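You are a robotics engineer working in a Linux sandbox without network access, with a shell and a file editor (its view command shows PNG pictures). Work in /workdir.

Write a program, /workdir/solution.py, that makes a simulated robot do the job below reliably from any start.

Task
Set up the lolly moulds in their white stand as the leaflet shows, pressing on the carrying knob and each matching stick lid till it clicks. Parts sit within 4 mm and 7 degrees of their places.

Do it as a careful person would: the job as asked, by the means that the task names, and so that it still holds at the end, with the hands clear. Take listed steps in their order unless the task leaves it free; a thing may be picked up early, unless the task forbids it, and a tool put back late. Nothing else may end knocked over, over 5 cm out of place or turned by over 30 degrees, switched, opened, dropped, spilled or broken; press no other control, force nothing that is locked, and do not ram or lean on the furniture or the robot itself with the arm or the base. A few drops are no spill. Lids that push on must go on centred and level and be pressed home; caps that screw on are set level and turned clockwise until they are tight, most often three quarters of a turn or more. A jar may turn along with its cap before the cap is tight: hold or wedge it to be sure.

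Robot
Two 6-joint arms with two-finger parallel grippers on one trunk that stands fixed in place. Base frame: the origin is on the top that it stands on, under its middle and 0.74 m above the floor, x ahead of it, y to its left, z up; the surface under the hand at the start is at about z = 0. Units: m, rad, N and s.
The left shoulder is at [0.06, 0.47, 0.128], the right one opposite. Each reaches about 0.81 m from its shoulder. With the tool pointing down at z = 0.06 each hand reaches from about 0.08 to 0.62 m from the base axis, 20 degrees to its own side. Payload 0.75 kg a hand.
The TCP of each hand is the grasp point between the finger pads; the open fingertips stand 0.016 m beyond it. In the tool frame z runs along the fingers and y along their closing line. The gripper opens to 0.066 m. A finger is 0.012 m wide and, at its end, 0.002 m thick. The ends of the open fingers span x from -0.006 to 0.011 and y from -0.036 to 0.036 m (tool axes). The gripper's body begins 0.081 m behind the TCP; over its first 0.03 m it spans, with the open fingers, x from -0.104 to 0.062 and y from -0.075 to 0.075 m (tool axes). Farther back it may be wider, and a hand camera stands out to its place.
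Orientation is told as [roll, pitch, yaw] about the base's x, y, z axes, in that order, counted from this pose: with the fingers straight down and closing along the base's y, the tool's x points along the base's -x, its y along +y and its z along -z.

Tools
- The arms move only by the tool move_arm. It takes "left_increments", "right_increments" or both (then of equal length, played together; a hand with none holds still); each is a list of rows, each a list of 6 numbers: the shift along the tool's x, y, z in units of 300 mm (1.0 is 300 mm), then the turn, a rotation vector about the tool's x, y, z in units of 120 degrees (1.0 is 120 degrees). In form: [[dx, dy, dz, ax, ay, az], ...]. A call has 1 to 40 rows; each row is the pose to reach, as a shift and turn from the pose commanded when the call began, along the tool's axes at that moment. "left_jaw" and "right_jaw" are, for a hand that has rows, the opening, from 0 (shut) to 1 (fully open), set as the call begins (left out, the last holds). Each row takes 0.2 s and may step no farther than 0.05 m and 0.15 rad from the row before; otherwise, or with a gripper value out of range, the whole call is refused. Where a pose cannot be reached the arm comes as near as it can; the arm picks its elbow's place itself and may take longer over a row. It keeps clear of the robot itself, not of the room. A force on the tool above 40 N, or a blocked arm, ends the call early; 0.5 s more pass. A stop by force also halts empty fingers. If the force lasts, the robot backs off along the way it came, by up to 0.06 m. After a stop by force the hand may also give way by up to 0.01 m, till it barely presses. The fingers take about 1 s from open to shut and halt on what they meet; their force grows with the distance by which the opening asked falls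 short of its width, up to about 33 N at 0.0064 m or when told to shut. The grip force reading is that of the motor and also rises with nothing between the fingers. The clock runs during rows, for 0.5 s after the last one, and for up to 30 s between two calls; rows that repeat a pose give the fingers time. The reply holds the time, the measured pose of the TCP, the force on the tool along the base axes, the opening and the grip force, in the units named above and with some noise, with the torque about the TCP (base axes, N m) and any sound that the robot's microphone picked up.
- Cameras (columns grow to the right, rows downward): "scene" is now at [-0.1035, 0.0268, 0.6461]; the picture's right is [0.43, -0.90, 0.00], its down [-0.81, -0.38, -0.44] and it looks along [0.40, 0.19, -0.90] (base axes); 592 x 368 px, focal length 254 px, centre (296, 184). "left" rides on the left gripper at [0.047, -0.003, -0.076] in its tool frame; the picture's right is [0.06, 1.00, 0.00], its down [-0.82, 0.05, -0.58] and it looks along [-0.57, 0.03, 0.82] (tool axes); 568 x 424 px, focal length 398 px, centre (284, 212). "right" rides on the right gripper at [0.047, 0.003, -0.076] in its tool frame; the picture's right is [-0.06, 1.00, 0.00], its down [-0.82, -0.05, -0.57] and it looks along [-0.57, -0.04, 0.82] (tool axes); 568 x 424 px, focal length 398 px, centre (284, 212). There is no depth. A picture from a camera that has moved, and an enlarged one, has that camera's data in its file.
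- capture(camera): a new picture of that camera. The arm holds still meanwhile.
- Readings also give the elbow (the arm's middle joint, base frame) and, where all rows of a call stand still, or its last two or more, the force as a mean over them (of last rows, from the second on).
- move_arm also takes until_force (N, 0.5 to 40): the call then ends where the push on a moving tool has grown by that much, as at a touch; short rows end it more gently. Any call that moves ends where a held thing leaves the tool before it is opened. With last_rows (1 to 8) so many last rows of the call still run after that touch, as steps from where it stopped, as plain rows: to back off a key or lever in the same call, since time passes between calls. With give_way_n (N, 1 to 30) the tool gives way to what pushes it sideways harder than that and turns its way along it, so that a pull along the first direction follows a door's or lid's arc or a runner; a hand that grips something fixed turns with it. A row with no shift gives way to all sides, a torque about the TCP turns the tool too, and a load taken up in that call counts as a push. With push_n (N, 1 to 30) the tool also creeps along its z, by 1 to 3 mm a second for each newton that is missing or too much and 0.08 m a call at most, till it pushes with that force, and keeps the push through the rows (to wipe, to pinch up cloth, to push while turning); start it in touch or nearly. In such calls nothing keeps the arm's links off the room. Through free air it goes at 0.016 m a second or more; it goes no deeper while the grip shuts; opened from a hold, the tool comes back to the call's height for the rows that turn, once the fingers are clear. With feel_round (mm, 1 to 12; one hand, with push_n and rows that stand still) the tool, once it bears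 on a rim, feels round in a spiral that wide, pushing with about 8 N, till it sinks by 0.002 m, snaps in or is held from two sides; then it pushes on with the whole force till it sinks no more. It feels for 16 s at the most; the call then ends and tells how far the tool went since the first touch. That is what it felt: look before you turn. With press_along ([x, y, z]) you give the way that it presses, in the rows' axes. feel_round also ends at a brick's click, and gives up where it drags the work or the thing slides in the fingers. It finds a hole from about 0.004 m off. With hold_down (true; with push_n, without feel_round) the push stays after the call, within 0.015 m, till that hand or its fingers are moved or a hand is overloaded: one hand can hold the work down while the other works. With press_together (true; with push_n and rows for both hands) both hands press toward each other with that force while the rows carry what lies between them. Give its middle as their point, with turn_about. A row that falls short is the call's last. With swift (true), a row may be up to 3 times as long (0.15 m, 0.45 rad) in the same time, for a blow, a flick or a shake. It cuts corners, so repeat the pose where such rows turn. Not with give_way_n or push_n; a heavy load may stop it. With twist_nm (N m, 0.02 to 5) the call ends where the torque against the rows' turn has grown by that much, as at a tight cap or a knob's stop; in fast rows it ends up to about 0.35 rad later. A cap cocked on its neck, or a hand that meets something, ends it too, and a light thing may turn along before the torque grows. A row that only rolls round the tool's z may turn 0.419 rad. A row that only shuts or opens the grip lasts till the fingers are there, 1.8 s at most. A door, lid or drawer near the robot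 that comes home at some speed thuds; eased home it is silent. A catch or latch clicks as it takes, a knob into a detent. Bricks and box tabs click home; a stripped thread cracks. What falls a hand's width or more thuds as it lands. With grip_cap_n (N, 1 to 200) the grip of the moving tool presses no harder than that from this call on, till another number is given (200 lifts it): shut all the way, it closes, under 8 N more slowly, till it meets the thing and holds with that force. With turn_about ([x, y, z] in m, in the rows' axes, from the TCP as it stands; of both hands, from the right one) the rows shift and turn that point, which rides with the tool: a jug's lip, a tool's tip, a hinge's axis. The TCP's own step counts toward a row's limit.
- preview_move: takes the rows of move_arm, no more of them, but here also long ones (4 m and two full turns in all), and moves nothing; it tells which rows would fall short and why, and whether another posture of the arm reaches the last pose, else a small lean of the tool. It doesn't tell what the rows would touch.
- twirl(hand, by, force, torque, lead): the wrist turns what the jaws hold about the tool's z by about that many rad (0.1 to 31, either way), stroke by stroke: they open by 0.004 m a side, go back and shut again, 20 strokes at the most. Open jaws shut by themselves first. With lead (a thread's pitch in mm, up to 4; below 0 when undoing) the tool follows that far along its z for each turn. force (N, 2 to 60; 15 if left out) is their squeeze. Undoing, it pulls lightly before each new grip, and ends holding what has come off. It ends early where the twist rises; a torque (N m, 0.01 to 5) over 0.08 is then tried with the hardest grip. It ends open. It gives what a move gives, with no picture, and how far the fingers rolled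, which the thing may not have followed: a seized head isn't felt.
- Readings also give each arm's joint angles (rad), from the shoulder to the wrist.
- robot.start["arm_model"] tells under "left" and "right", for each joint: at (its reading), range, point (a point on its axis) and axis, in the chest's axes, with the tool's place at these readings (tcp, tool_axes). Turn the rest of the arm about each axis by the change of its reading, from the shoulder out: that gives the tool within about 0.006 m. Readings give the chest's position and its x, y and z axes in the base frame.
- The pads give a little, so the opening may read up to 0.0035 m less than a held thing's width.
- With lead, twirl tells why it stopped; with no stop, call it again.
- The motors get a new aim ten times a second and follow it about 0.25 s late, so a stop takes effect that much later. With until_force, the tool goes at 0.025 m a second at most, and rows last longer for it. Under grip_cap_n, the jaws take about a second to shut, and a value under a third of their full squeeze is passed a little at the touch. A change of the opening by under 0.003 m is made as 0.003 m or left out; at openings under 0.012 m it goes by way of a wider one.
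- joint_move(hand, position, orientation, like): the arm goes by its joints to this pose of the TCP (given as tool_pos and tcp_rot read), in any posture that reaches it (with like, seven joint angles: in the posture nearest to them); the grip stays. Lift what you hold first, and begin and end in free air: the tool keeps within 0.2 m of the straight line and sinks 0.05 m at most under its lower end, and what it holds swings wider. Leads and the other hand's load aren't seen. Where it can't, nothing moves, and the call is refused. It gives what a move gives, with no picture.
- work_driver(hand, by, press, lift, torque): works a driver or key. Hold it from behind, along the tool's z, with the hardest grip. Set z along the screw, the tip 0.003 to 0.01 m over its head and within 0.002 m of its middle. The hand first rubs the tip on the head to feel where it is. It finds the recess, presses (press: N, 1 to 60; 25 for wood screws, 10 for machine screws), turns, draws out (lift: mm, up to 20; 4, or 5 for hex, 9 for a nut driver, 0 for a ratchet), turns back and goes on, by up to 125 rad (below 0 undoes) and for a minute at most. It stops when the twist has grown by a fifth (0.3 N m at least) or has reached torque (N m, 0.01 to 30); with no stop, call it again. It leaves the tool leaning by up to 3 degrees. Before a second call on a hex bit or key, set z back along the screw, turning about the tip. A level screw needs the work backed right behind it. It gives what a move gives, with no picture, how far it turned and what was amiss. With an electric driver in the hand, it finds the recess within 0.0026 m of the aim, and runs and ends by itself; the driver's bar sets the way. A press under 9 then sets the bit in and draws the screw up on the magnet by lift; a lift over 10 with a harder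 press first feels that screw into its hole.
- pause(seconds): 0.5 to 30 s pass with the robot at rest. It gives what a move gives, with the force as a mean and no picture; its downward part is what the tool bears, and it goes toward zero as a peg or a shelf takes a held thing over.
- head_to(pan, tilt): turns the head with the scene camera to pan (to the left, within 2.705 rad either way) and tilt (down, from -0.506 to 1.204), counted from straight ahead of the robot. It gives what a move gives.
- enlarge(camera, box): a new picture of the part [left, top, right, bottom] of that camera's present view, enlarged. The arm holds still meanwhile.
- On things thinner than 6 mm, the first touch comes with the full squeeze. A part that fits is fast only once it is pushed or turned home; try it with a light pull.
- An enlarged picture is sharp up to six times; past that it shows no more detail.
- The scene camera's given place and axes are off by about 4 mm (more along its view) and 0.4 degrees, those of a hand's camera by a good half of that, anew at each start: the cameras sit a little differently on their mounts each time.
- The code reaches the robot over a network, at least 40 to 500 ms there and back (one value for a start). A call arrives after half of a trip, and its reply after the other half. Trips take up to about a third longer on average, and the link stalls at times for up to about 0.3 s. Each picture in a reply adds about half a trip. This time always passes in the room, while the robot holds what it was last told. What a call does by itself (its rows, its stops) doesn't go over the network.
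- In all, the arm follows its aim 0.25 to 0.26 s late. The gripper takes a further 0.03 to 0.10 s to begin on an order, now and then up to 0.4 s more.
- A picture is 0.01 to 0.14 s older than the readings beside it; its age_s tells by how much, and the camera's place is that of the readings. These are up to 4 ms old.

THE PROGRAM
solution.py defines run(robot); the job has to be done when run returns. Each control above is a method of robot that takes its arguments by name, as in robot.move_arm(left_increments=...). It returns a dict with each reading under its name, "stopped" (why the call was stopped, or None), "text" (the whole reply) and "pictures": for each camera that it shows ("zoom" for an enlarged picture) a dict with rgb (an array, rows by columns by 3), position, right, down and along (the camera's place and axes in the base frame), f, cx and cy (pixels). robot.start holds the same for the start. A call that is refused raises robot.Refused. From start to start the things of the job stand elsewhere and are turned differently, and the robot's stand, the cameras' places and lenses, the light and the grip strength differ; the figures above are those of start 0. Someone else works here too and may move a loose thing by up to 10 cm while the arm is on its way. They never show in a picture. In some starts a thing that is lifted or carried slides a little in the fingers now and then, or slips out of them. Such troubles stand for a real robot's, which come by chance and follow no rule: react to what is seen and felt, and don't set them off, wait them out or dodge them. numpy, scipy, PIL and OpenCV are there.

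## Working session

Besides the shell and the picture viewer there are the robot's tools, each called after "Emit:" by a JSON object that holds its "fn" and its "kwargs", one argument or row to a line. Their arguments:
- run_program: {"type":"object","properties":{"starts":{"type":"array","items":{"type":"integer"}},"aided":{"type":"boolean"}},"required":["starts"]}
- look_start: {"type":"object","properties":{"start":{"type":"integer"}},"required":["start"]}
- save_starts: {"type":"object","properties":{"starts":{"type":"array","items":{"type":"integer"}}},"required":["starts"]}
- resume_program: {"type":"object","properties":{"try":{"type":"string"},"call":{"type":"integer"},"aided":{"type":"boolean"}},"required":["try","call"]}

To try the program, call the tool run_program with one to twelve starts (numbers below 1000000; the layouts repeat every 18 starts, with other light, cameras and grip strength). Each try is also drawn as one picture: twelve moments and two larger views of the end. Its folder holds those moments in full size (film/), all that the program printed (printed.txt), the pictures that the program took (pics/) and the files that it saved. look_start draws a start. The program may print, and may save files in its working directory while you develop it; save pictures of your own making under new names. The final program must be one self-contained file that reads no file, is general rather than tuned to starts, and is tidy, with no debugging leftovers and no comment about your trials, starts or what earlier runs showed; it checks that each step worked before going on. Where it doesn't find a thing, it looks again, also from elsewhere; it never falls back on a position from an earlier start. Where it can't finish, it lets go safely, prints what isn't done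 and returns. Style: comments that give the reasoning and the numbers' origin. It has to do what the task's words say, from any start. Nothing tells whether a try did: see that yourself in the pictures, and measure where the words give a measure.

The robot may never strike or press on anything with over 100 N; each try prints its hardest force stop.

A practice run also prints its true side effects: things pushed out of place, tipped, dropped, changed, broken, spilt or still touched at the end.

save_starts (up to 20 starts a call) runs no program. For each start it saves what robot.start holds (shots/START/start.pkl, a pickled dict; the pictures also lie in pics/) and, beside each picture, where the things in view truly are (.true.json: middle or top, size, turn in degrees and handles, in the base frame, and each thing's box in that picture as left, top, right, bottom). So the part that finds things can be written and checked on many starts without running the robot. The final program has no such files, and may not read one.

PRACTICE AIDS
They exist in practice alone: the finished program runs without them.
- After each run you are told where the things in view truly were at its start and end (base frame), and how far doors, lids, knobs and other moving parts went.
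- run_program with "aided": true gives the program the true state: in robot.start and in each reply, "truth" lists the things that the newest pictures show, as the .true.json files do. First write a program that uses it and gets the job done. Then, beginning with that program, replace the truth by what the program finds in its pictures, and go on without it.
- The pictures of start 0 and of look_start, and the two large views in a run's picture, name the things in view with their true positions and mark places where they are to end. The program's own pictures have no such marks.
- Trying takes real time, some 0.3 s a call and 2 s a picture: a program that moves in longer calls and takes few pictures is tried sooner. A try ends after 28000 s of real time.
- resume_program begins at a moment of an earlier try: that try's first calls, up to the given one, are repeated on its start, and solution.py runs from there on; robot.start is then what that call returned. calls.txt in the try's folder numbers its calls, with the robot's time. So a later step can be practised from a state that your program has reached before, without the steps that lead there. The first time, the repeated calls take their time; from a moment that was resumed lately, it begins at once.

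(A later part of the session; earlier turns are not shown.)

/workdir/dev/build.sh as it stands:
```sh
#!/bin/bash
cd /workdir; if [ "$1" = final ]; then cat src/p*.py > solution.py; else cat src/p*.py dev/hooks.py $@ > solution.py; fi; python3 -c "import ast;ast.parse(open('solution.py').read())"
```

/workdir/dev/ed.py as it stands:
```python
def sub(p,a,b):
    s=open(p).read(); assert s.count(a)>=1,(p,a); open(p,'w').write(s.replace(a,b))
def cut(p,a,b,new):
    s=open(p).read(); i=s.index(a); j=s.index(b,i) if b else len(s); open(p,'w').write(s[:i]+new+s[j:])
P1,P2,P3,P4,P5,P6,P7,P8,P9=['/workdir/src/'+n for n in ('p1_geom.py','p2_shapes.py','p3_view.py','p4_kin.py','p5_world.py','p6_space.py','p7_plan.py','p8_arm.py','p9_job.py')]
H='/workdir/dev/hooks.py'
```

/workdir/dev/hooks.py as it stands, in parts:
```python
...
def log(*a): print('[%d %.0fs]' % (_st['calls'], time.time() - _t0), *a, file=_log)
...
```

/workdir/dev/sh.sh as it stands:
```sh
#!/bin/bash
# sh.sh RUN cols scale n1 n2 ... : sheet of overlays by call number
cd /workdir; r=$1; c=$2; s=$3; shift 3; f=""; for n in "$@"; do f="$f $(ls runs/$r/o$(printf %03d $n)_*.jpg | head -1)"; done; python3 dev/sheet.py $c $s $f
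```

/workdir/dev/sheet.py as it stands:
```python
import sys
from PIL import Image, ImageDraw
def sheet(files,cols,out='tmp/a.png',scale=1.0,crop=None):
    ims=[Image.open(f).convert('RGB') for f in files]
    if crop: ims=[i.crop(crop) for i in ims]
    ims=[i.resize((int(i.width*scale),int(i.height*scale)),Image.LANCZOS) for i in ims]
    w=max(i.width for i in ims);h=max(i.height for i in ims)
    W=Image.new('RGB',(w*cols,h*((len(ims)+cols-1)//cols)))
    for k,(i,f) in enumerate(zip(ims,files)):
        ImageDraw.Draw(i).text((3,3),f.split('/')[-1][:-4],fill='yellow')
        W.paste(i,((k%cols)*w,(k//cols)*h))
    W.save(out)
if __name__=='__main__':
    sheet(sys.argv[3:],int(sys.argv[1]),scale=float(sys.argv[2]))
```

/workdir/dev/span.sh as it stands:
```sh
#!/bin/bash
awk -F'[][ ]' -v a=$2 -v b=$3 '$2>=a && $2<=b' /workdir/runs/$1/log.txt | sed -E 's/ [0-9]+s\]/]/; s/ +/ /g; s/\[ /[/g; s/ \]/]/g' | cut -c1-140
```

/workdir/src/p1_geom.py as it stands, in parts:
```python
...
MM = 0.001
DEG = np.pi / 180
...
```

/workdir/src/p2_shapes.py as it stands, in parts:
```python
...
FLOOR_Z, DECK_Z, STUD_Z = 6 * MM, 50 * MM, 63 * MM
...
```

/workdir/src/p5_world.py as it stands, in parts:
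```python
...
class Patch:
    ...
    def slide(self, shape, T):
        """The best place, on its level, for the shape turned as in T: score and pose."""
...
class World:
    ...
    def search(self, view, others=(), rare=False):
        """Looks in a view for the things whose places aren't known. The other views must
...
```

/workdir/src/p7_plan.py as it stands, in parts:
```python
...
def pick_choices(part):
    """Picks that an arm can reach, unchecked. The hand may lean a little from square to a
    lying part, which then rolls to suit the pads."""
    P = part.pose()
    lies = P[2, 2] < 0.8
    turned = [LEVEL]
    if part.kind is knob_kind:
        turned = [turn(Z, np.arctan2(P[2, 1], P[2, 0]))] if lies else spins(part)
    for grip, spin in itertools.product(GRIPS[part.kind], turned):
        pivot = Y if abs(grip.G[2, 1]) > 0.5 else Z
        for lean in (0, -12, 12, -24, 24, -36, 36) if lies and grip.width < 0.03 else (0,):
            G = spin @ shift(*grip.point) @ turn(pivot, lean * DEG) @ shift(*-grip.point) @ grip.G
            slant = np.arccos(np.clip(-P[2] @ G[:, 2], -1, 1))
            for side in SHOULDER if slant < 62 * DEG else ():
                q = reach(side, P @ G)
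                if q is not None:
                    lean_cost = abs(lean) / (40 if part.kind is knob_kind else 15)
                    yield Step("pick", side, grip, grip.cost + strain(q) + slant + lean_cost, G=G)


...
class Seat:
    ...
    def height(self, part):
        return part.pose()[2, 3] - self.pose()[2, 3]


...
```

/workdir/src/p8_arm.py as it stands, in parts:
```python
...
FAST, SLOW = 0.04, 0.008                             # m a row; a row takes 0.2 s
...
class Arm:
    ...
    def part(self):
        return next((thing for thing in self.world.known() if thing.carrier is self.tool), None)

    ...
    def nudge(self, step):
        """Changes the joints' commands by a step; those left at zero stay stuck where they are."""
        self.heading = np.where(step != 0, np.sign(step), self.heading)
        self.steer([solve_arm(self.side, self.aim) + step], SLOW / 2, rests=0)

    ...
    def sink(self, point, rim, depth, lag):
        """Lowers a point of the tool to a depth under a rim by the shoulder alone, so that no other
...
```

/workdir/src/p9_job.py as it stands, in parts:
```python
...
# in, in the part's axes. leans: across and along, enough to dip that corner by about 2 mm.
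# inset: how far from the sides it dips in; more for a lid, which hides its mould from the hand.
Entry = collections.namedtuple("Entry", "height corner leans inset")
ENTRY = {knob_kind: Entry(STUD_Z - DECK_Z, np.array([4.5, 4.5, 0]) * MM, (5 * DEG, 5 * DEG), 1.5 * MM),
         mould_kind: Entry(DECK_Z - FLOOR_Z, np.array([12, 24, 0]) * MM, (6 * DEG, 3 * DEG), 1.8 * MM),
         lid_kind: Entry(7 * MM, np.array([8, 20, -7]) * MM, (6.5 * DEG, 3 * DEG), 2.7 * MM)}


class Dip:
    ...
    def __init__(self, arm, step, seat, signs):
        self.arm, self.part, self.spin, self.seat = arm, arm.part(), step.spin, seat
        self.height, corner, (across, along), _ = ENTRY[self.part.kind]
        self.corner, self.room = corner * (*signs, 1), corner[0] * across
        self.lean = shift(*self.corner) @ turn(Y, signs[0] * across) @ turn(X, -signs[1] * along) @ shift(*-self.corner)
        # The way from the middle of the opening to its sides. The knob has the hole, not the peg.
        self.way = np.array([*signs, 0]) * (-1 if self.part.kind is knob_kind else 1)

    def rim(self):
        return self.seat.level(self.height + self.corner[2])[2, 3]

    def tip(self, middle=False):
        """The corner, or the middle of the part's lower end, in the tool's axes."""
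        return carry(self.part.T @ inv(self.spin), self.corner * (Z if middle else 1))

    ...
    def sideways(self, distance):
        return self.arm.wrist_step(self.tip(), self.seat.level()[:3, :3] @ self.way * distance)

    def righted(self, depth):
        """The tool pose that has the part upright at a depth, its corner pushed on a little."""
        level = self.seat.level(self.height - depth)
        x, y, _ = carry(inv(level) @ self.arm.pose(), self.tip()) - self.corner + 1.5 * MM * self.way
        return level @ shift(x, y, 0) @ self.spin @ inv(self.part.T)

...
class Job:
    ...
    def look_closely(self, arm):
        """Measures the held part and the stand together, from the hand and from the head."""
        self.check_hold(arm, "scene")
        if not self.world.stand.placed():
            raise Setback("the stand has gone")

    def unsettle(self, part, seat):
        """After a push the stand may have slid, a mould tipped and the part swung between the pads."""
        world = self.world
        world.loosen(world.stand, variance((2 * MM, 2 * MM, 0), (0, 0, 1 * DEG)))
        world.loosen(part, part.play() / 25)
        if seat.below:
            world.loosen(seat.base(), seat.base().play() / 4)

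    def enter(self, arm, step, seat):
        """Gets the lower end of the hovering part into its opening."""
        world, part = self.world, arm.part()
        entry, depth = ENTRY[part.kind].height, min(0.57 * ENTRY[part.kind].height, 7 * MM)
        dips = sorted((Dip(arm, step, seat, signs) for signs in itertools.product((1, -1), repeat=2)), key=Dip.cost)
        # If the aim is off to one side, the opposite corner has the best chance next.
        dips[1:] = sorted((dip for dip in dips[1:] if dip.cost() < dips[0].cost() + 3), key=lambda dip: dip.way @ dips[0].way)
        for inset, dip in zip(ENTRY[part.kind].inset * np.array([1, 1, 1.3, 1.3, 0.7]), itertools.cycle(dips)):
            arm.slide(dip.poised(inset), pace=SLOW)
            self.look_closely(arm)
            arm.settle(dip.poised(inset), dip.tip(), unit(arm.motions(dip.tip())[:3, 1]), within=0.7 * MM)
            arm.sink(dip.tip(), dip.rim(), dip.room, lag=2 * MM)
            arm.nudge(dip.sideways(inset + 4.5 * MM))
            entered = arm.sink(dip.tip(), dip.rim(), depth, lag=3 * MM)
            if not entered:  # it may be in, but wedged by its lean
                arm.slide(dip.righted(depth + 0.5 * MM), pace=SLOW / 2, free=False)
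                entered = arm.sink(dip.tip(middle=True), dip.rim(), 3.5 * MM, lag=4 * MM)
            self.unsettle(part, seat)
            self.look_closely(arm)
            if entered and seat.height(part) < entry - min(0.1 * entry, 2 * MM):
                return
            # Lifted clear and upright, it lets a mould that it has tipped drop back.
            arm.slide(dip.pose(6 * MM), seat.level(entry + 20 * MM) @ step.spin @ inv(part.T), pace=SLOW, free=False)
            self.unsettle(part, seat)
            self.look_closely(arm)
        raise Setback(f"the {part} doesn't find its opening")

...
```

```bash
cd /workdir && dev/span.sh 023_start21 280 302 | grep -v " mv "; echo; dev/span.sh 023_start21 314 333 | grep -v " mv "; echo; grep "pink lid pi" runs/023_start30/log.txt | head -4;  grep "teal lid pi" runs/023_start26/log.txt | head -4; dev/sh.sh 023_start21 3 0.7 287 302 303; cp tmp/a.png tmp/b.png; dev/sh.sh 023_start30 3 0.7 467 481 495
```

```text
[281] look left 5 S yellow mould: 0.93 [-0.2 2.2 1.1][-1.6 -0.3 0.4]
[281] yellow mould puL(z74 w24 a2 c1.6) [407. 55. 111.]
[283] look left 5 S yellow mould: 0.79 [-1.5 0.2 0.9][-0.1 -0.6 -0.1]
[285] look left 5 S yellow mould: 0.96 MOVED [-3.4 0.3 1.6][-0.2 -1.7 -0.]
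[286] look scene 5 S yellow mould: 0.67 [0.3 -0.3 -0.4][-0.1 -0. 0.]
[289] look left 6 S yellow mould: 0.94 [-0.1 0.1 0.1][0. -0. -0.1]
[290] look scene 6 S yellow mould: 0.56 [-0.1 -0.1 0.2][-0. -0. -0.1]
[290] regain yellow mould False [0. 0. 0.] [0. 0. 0.]
[296] DIP True [2. 2.1 3.9] -> [2.2 1. -2.4] n 2 F [-2.1 5.3 0.1]
[300] SINK False [-3.1 -4.1 -2.9] -> [-2.8 -4.4 -4.3] n 3 at [3. 4.5 41.4] tilt [-1.9 5.1] yaw -0.2 F [0.7 -0.1 5.1]
[301] RIGHT True [9.5 18.6 -3.9] -> [9.5 18.6 -3.9] n 0 at [2.6 5.5 40.1] tilt [-0.4 0.7] yaw -0.1 F [-3.5 8.9 0.3]
[302] look left 5 S yellow mould: 0.96 [-0.1 -0. 0.][0.1 -0.1 0.1]

[314] look scene 4 S yellow mould: unseen
[314] regain yellow mould True [-9.2 0.4 6.4] [-0.4 -3.5 -1.]
[317] look left 6 S yellow mould: 0.64 [0.2 0.1 -0.3][-0.5 -0.1 -1.2]
[318] look scene 4 S yellow mould: 0.70 [-0. 0. 0.][0. 0. 0.]
[318] regain yellow mould True [5.6 -2. -3.3] [1.6 2.5 0.5]
[324] DIP True [3. 1.3 6.5] -> [4.1 1.3 -1.7] n 5 F [0.6 1.5 0.9]
[328] SINK False [-2. -3.6 -3.5] -> [-2. -2.9 -4.] n 3 at [2.3 3. 41.9] tilt [-2.3 4.6] yaw 0.3 F [0.1 6.5 6.]
[332] RIGHT True [10. 20.2 -3.4] -> [10.7 20.6 -3.8] n 3 at [1.4 3.5 40.2] tilt [-0.5 0.5] yaw 0.1 F [-0.6 5.2 7.2]
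[333] look left 4 S yellow mould: 0.69 [1.9 -0.4 -0.6][0.4 1.6 -0.3]

[462 556s] pink lid piL(z-27 w11 a105 c5.4 out2) [ 123. -232.   17.]
[477 578s] pink lid piL(z-27 w11 a105 c3.4) [  73. -189.   16.]
[491 595s] pink lid piL(z-27 w11 a75 c3.8) [  -4. -193.   16.]
[511 619s] pink lid piL(z-2 w10 a90 c2.6) [   7. -166.   28.]
[326 452s] teal lid piR(z-27 w11 a90 c1.6) [234. -31.  17.]
[648 910s] teal lid piR(z-27 w11 a90 c3.4) [ 212. -191.   18.]
[664 926s] teal lid piR(z-2 w10 a90 c1.8) [ 204. -213.   29.]ls: cannot access 'runs/023_start21/o287_*.jpg': No such file or directory
```

View /workdir/tmp/b.png

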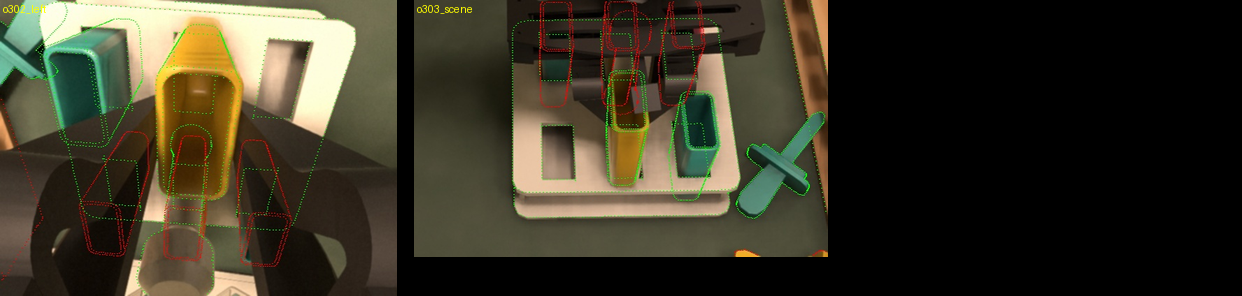

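View /workdir/tmp/a.png

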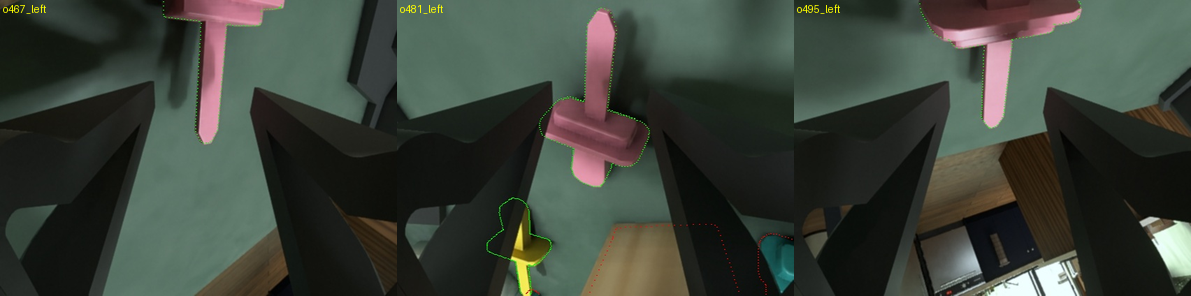

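```bash
cd /workdir && cat > tmp/t3.py <<'EOF'
import re,glob,numpy as np,collections
E=collections.defaultdict(list); R=collections.defaultdict(list)
for f in glob.glob('runs/023_*/log.txt')+glob.glob('runs/019_*/log.txt'):
    kind=None
    for l in open(f):
        m=re.search(r'(lid|mould|knob) pu[LR]',l)
        if m: kind=m.group(1)
        m=re.search(r'ENTERED \w+ (\w+) (\d+) at \[([^\]]*)\]',l)
        if m: E[m.group(1)].append([int(m.group(2))]+list(map(float,m.group(3).split())))
        m=re.search(r'(SINK|RIGHT) (True|False) \[([^\]]*)\] -> \[([^\]]*)\]',l)
        if m: R[kind,m.group(1),m.group(2)].append(list(map(float,m.group(4).split())))
np.set_printoptions(precision=1,suppress=True,linewidth=200)
for k,v in E.items():
    v=np.array(v); print(k,len(v),'calls',np.percentile(v[:,0],[50,90,100]),'xy',np.sort(np.abs(v[:,1:3]).max(1))[-12:],'z',np.percentile(v[:,3],[0,50,90,100]))
for k,v in sorted(R.items()):
    v=np.array(v); print(k,len(v),'z',np.percentile(v[:,2],[0,25,50,75,100]), 'xy',np.percentile(v[:,:2].min(1),[0,25,50,75,100]))
EOF
python3 tmp/t3.py
```

```text
knob 10 calls [14.5 17.1 18. ] xy [0.2 0.5 0.6 0.6 0.7 0.7 0.8 1.  1.2 2.7] z [3.6 5.6 6.3 6.3]
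mould 64 calls [16. 36. 67.] xy [4.5 4.6 4.8 5.3 5.5 5.5 6.3 8.2 8.5 9.3 9.3 9.7] z [32.8 37.7 39.7 41.8]
lid 59 calls [16.  46.2 92. ] xy [5.6 6.1 6.1 6.1 6.1 6.3 6.3 6.3 6.4 6.5 7.4 7.6] z [1.5 3.9 4.6 5. ]
('knob', 'RIGHT', 'True') 1 z [-6.1 -6.1 -6.1 -6.1 -6.1] xy [-3.2 -3.2 -3.2 -3.2 -3.2]
('knob', 'SINK', 'False') 1 z [-0.7 -0.7 -0.7 -0.7 -0.7] xy [1.4 1.4 1.4 1.4 1.4]
('knob', 'SINK', 'True') 9 z [-10.1  -8.7  -8.7  -7.4  -7.1] xy [-1.3  1.   1.9  2.6  4. ]
('lid', 'RIGHT', 'False') 25 z [-2.4 -1.  -0.2  0.7  2.9] xy [-2.6  1.4  3.3  6.   7.5]
('lid', 'RIGHT', 'True') 13 z [-5.6 -4.5 -4.2 -3.6 -3.5] xy [2.  5.1 5.8 7.3 8. ]
('lid', 'SINK', 'False') 38 z [-3.9 -2.6 -1.5 -0.7  2. ] xy [-7.9 -4.6 -2.7 -0.1  3.5]
('lid', 'SINK', 'True') 46 z [-5.5 -4.6 -4.3 -4.1 -4. ] xy [-7.5 -5.  -3.8 -2.9  0.2]
('mould', 'RIGHT', 'False') 12 z [-3.3 -2.4 -0.9 -0.2  1.1] xy [ 2.1  4.5  7.9 11.4 11.9]
('mould', 'RIGHT', 'True') 25 z [-11.2  -7.5  -6.7  -4.3  -3.5] xy [ 5.6  7.5  9.   9.9 11.9]
('mould', 'SINK', 'False') 37 z [-6.3 -5.2 -4.  -2.7  1.9] xy [-8.2 -5.  -3.5 -2.6 -0.4]
('mould', 'SINK', 'True') 40 z [-12.3  -8.9  -8.   -7.5  -7.1] xy [-6.8 -4.7 -4.2 -3.7 -0.1]
```

```bash
cd /workdir && cat > tmp/e3.py <<'EOF'
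import sys; sys.path[:0]=['dev']
from ed import *
sub(P7,'''                    lean_cost = abs(lean) / (40 if part.kind is knob_kind else 15)
''','''                    # The round knob doesn't mind; a lid's flat stick may flip out of the pads.
                    lean_cost = abs(lean) / 40 if part.kind is knob_kind else (lean / 11) ** 2
''')
sub(P9,'''# inset: how far from the sides it dips in; more for a lid, which hides its mould from the hand.
Entry = collections.namedtuple("Entry", "height corner leans inset")
ENTRY = {knob_kind: Entry(STUD_Z - DECK_Z, np.array([4.5, 4.5, 0]) * MM, (5 * DEG, 5 * DEG), 1.5 * MM),
         mould_kind: Entry(DECK_Z - FLOOR_Z, np.array([12, 24, 0]) * MM, (6 * DEG, 3 * DEG), 1.8 * MM),
         lid_kind: Entry(7 * MM, np.array([8, 20, -7]) * MM, (6.5 * DEG, 3 * DEG), 2.7 * MM)}
''','''# inset: how far from the sides it dips in; more for a lid, which hides its mould from the hand.
# proof: the depth that shows it is in; more for a mould, whose height is hard to see end-on.
Entry = collections.namedtuple("Entry", "height corner leans inset proof")
ENTRY = {knob_kind: Entry(STUD_Z - DECK_Z, np.array([4.5, 4.5, 0]) * MM, (5 * DEG, 5 * DEG), 1.5 * MM, 3.5 * MM),
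         mould_kind: Entry(DECK_Z - FLOOR_Z, np.array([12, 24, 0]) * MM, (6 * DEG, 3 * DEG), 1.8 * MM, 13 * MM),
         lid_kind: Entry(7 * MM, np.array([8, 20, -7]) * MM, (6.5 * DEG, 3 * DEG), 2.7 * MM, 3.5 * MM)}
''')
sub(P9,'self.height, corner, (across, along), _ = ENTRY[self.part.kind]','self.height, corner, (across, along), *_ = ENTRY[self.part.kind]')
sub(P9,'''        entry, depth = ENTRY[part.kind].height, min(0.57 * ENTRY[part.kind].height, 7 * MM)
''','''        entry, _, _, usual, proof = ENTRY[part.kind]
        depth, lower = min(0.57 * entry, 7 * MM), 0.0
''')
sub(P9,'zip(ENTRY[part.kind].inset * np.array','zip(usual * np.array')
sub(P9,'''            arm.sink(dip.tip(), dip.rim(), dip.room, lag=2 * MM)
            arm.nudge(dip.sideways(inset + 4.5 * MM))
            entered = arm.sink(dip.tip(), dip.rim(), depth, lag=3 * MM)
            if not entered:  # it may be in, but wedged by its lean
                arm.slide(dip.righted(depth + 0.5 * MM), pace=SLOW / 2, free=False)
                entered = arm.sink(dip.tip(middle=True), dip.rim(), 3.5 * MM, lag=4 * MM)
            self.unsettle(part, seat)
            self.look_closely(arm)
            if entered and seat.height(part) < entry - min(0.1 * entry, 2 * MM):
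                return
''','''            rim = dip.rim() - lower
            arm.sink(dip.tip(), rim, dip.room, lag=2 * MM)
            arm.nudge(dip.sideways(inset + 4.5 * MM))
            entered = arm.sink(dip.tip(), rim, depth, lag=3 * MM)
            if not entered or proof > depth:  # it may be in, but wedged by its lean
                arm.slide(dip.righted(depth + 0.5 * MM), pace=SLOW / 2, free=False)
                entered = arm.sink(dip.tip(middle=True), rim, proof, lag=4 * MM)
            self.unsettle(part, seat)
            self.look_closely(arm)
            if entered and seat.height(part) < 0.9 * entry:
                return
            # It stands on the rim. If it seems to be under it, the next dip has to go that much lower.
            lower = np.clip(entry - seat.height(part), 0, 0.1 * entry)
''')
EOF
python3 tmp/e3.py; dev/build.sh; cat dev/summ.py
```

```text
import sys,re
for run in sys.argv[1:]:
    out=[];cur=''
    for l in open(f'/workdir/runs/{run}/log.txt'):
        m=re.match(r'\[(\d+) \d+s\] +(.*)',l)
        if not m:
            out.append('\n'+l.rstrip()); continue
        n,t=m.groups()
        if re.match(r'(teal|pink|yellow|white) \w+ (pi|ta|pu)',t):
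            w=t.split()
            if w[2].startswith('pi'): out.append(f'\n{n} {w[0][0]}{w[1][0].upper()}')
            out.append(' '+w[2][:3]+(w[4] if w[2].startswith('pu') and int(w[4][1:])>5 else ''))
        elif t.startswith('DIP'): out.append(' .' if 'True' in t else ' ,')
        elif t.startswith('SINK'): out.append('S' if 'True' in t else 's')
        elif t.startswith('RIGHT'): out.append('R' if 'True' in t else 'r')
        elif t.startswith('ENTERED'): out.append(' in')
        elif 'CLICK' in t: out.append(' click%.0f'%float(re.search(r'F \[[^\]]*?(-?[\d.]+) *\]',t).group(1)))
        elif t.startswith('SETBACK'): out.append(f' !{n}:'+t[12:].strip()+'!')
        elif t.startswith('regain') and 'True' in t: out.append(f' regain{n}'+re.sub(r' +',' ',t[t.index('True')+4:]).strip())
        elif t.startswith(('CARRY','LAY','CHECK')): out.append(f'\n{n} '+re.sub(r' +',' ',t).strip())
        elif t.startswith('search'): out.append(f' search{n}'+re.sub(r"[ ']|array|\.",'',t[6:]).strip())
        elif 'LOST' in t: out.append(f' lost{n}:'+','.join(re.findall(r'(\w+ \w+) LOST',t)))
        elif t.startswith('reply') and not t.startswith('reply None'): out.append(f' STOP{n}:'+t[6:70])
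        elif t.startswith('reply') and 'snap' not in t: out.append(f' heard{n}:'+t[t.index('{'):][:60])
        elif t.startswith('survey') and '[]' not in t: out.append(t[:60])
    print('==',run,''.join(out)[:3600])
```

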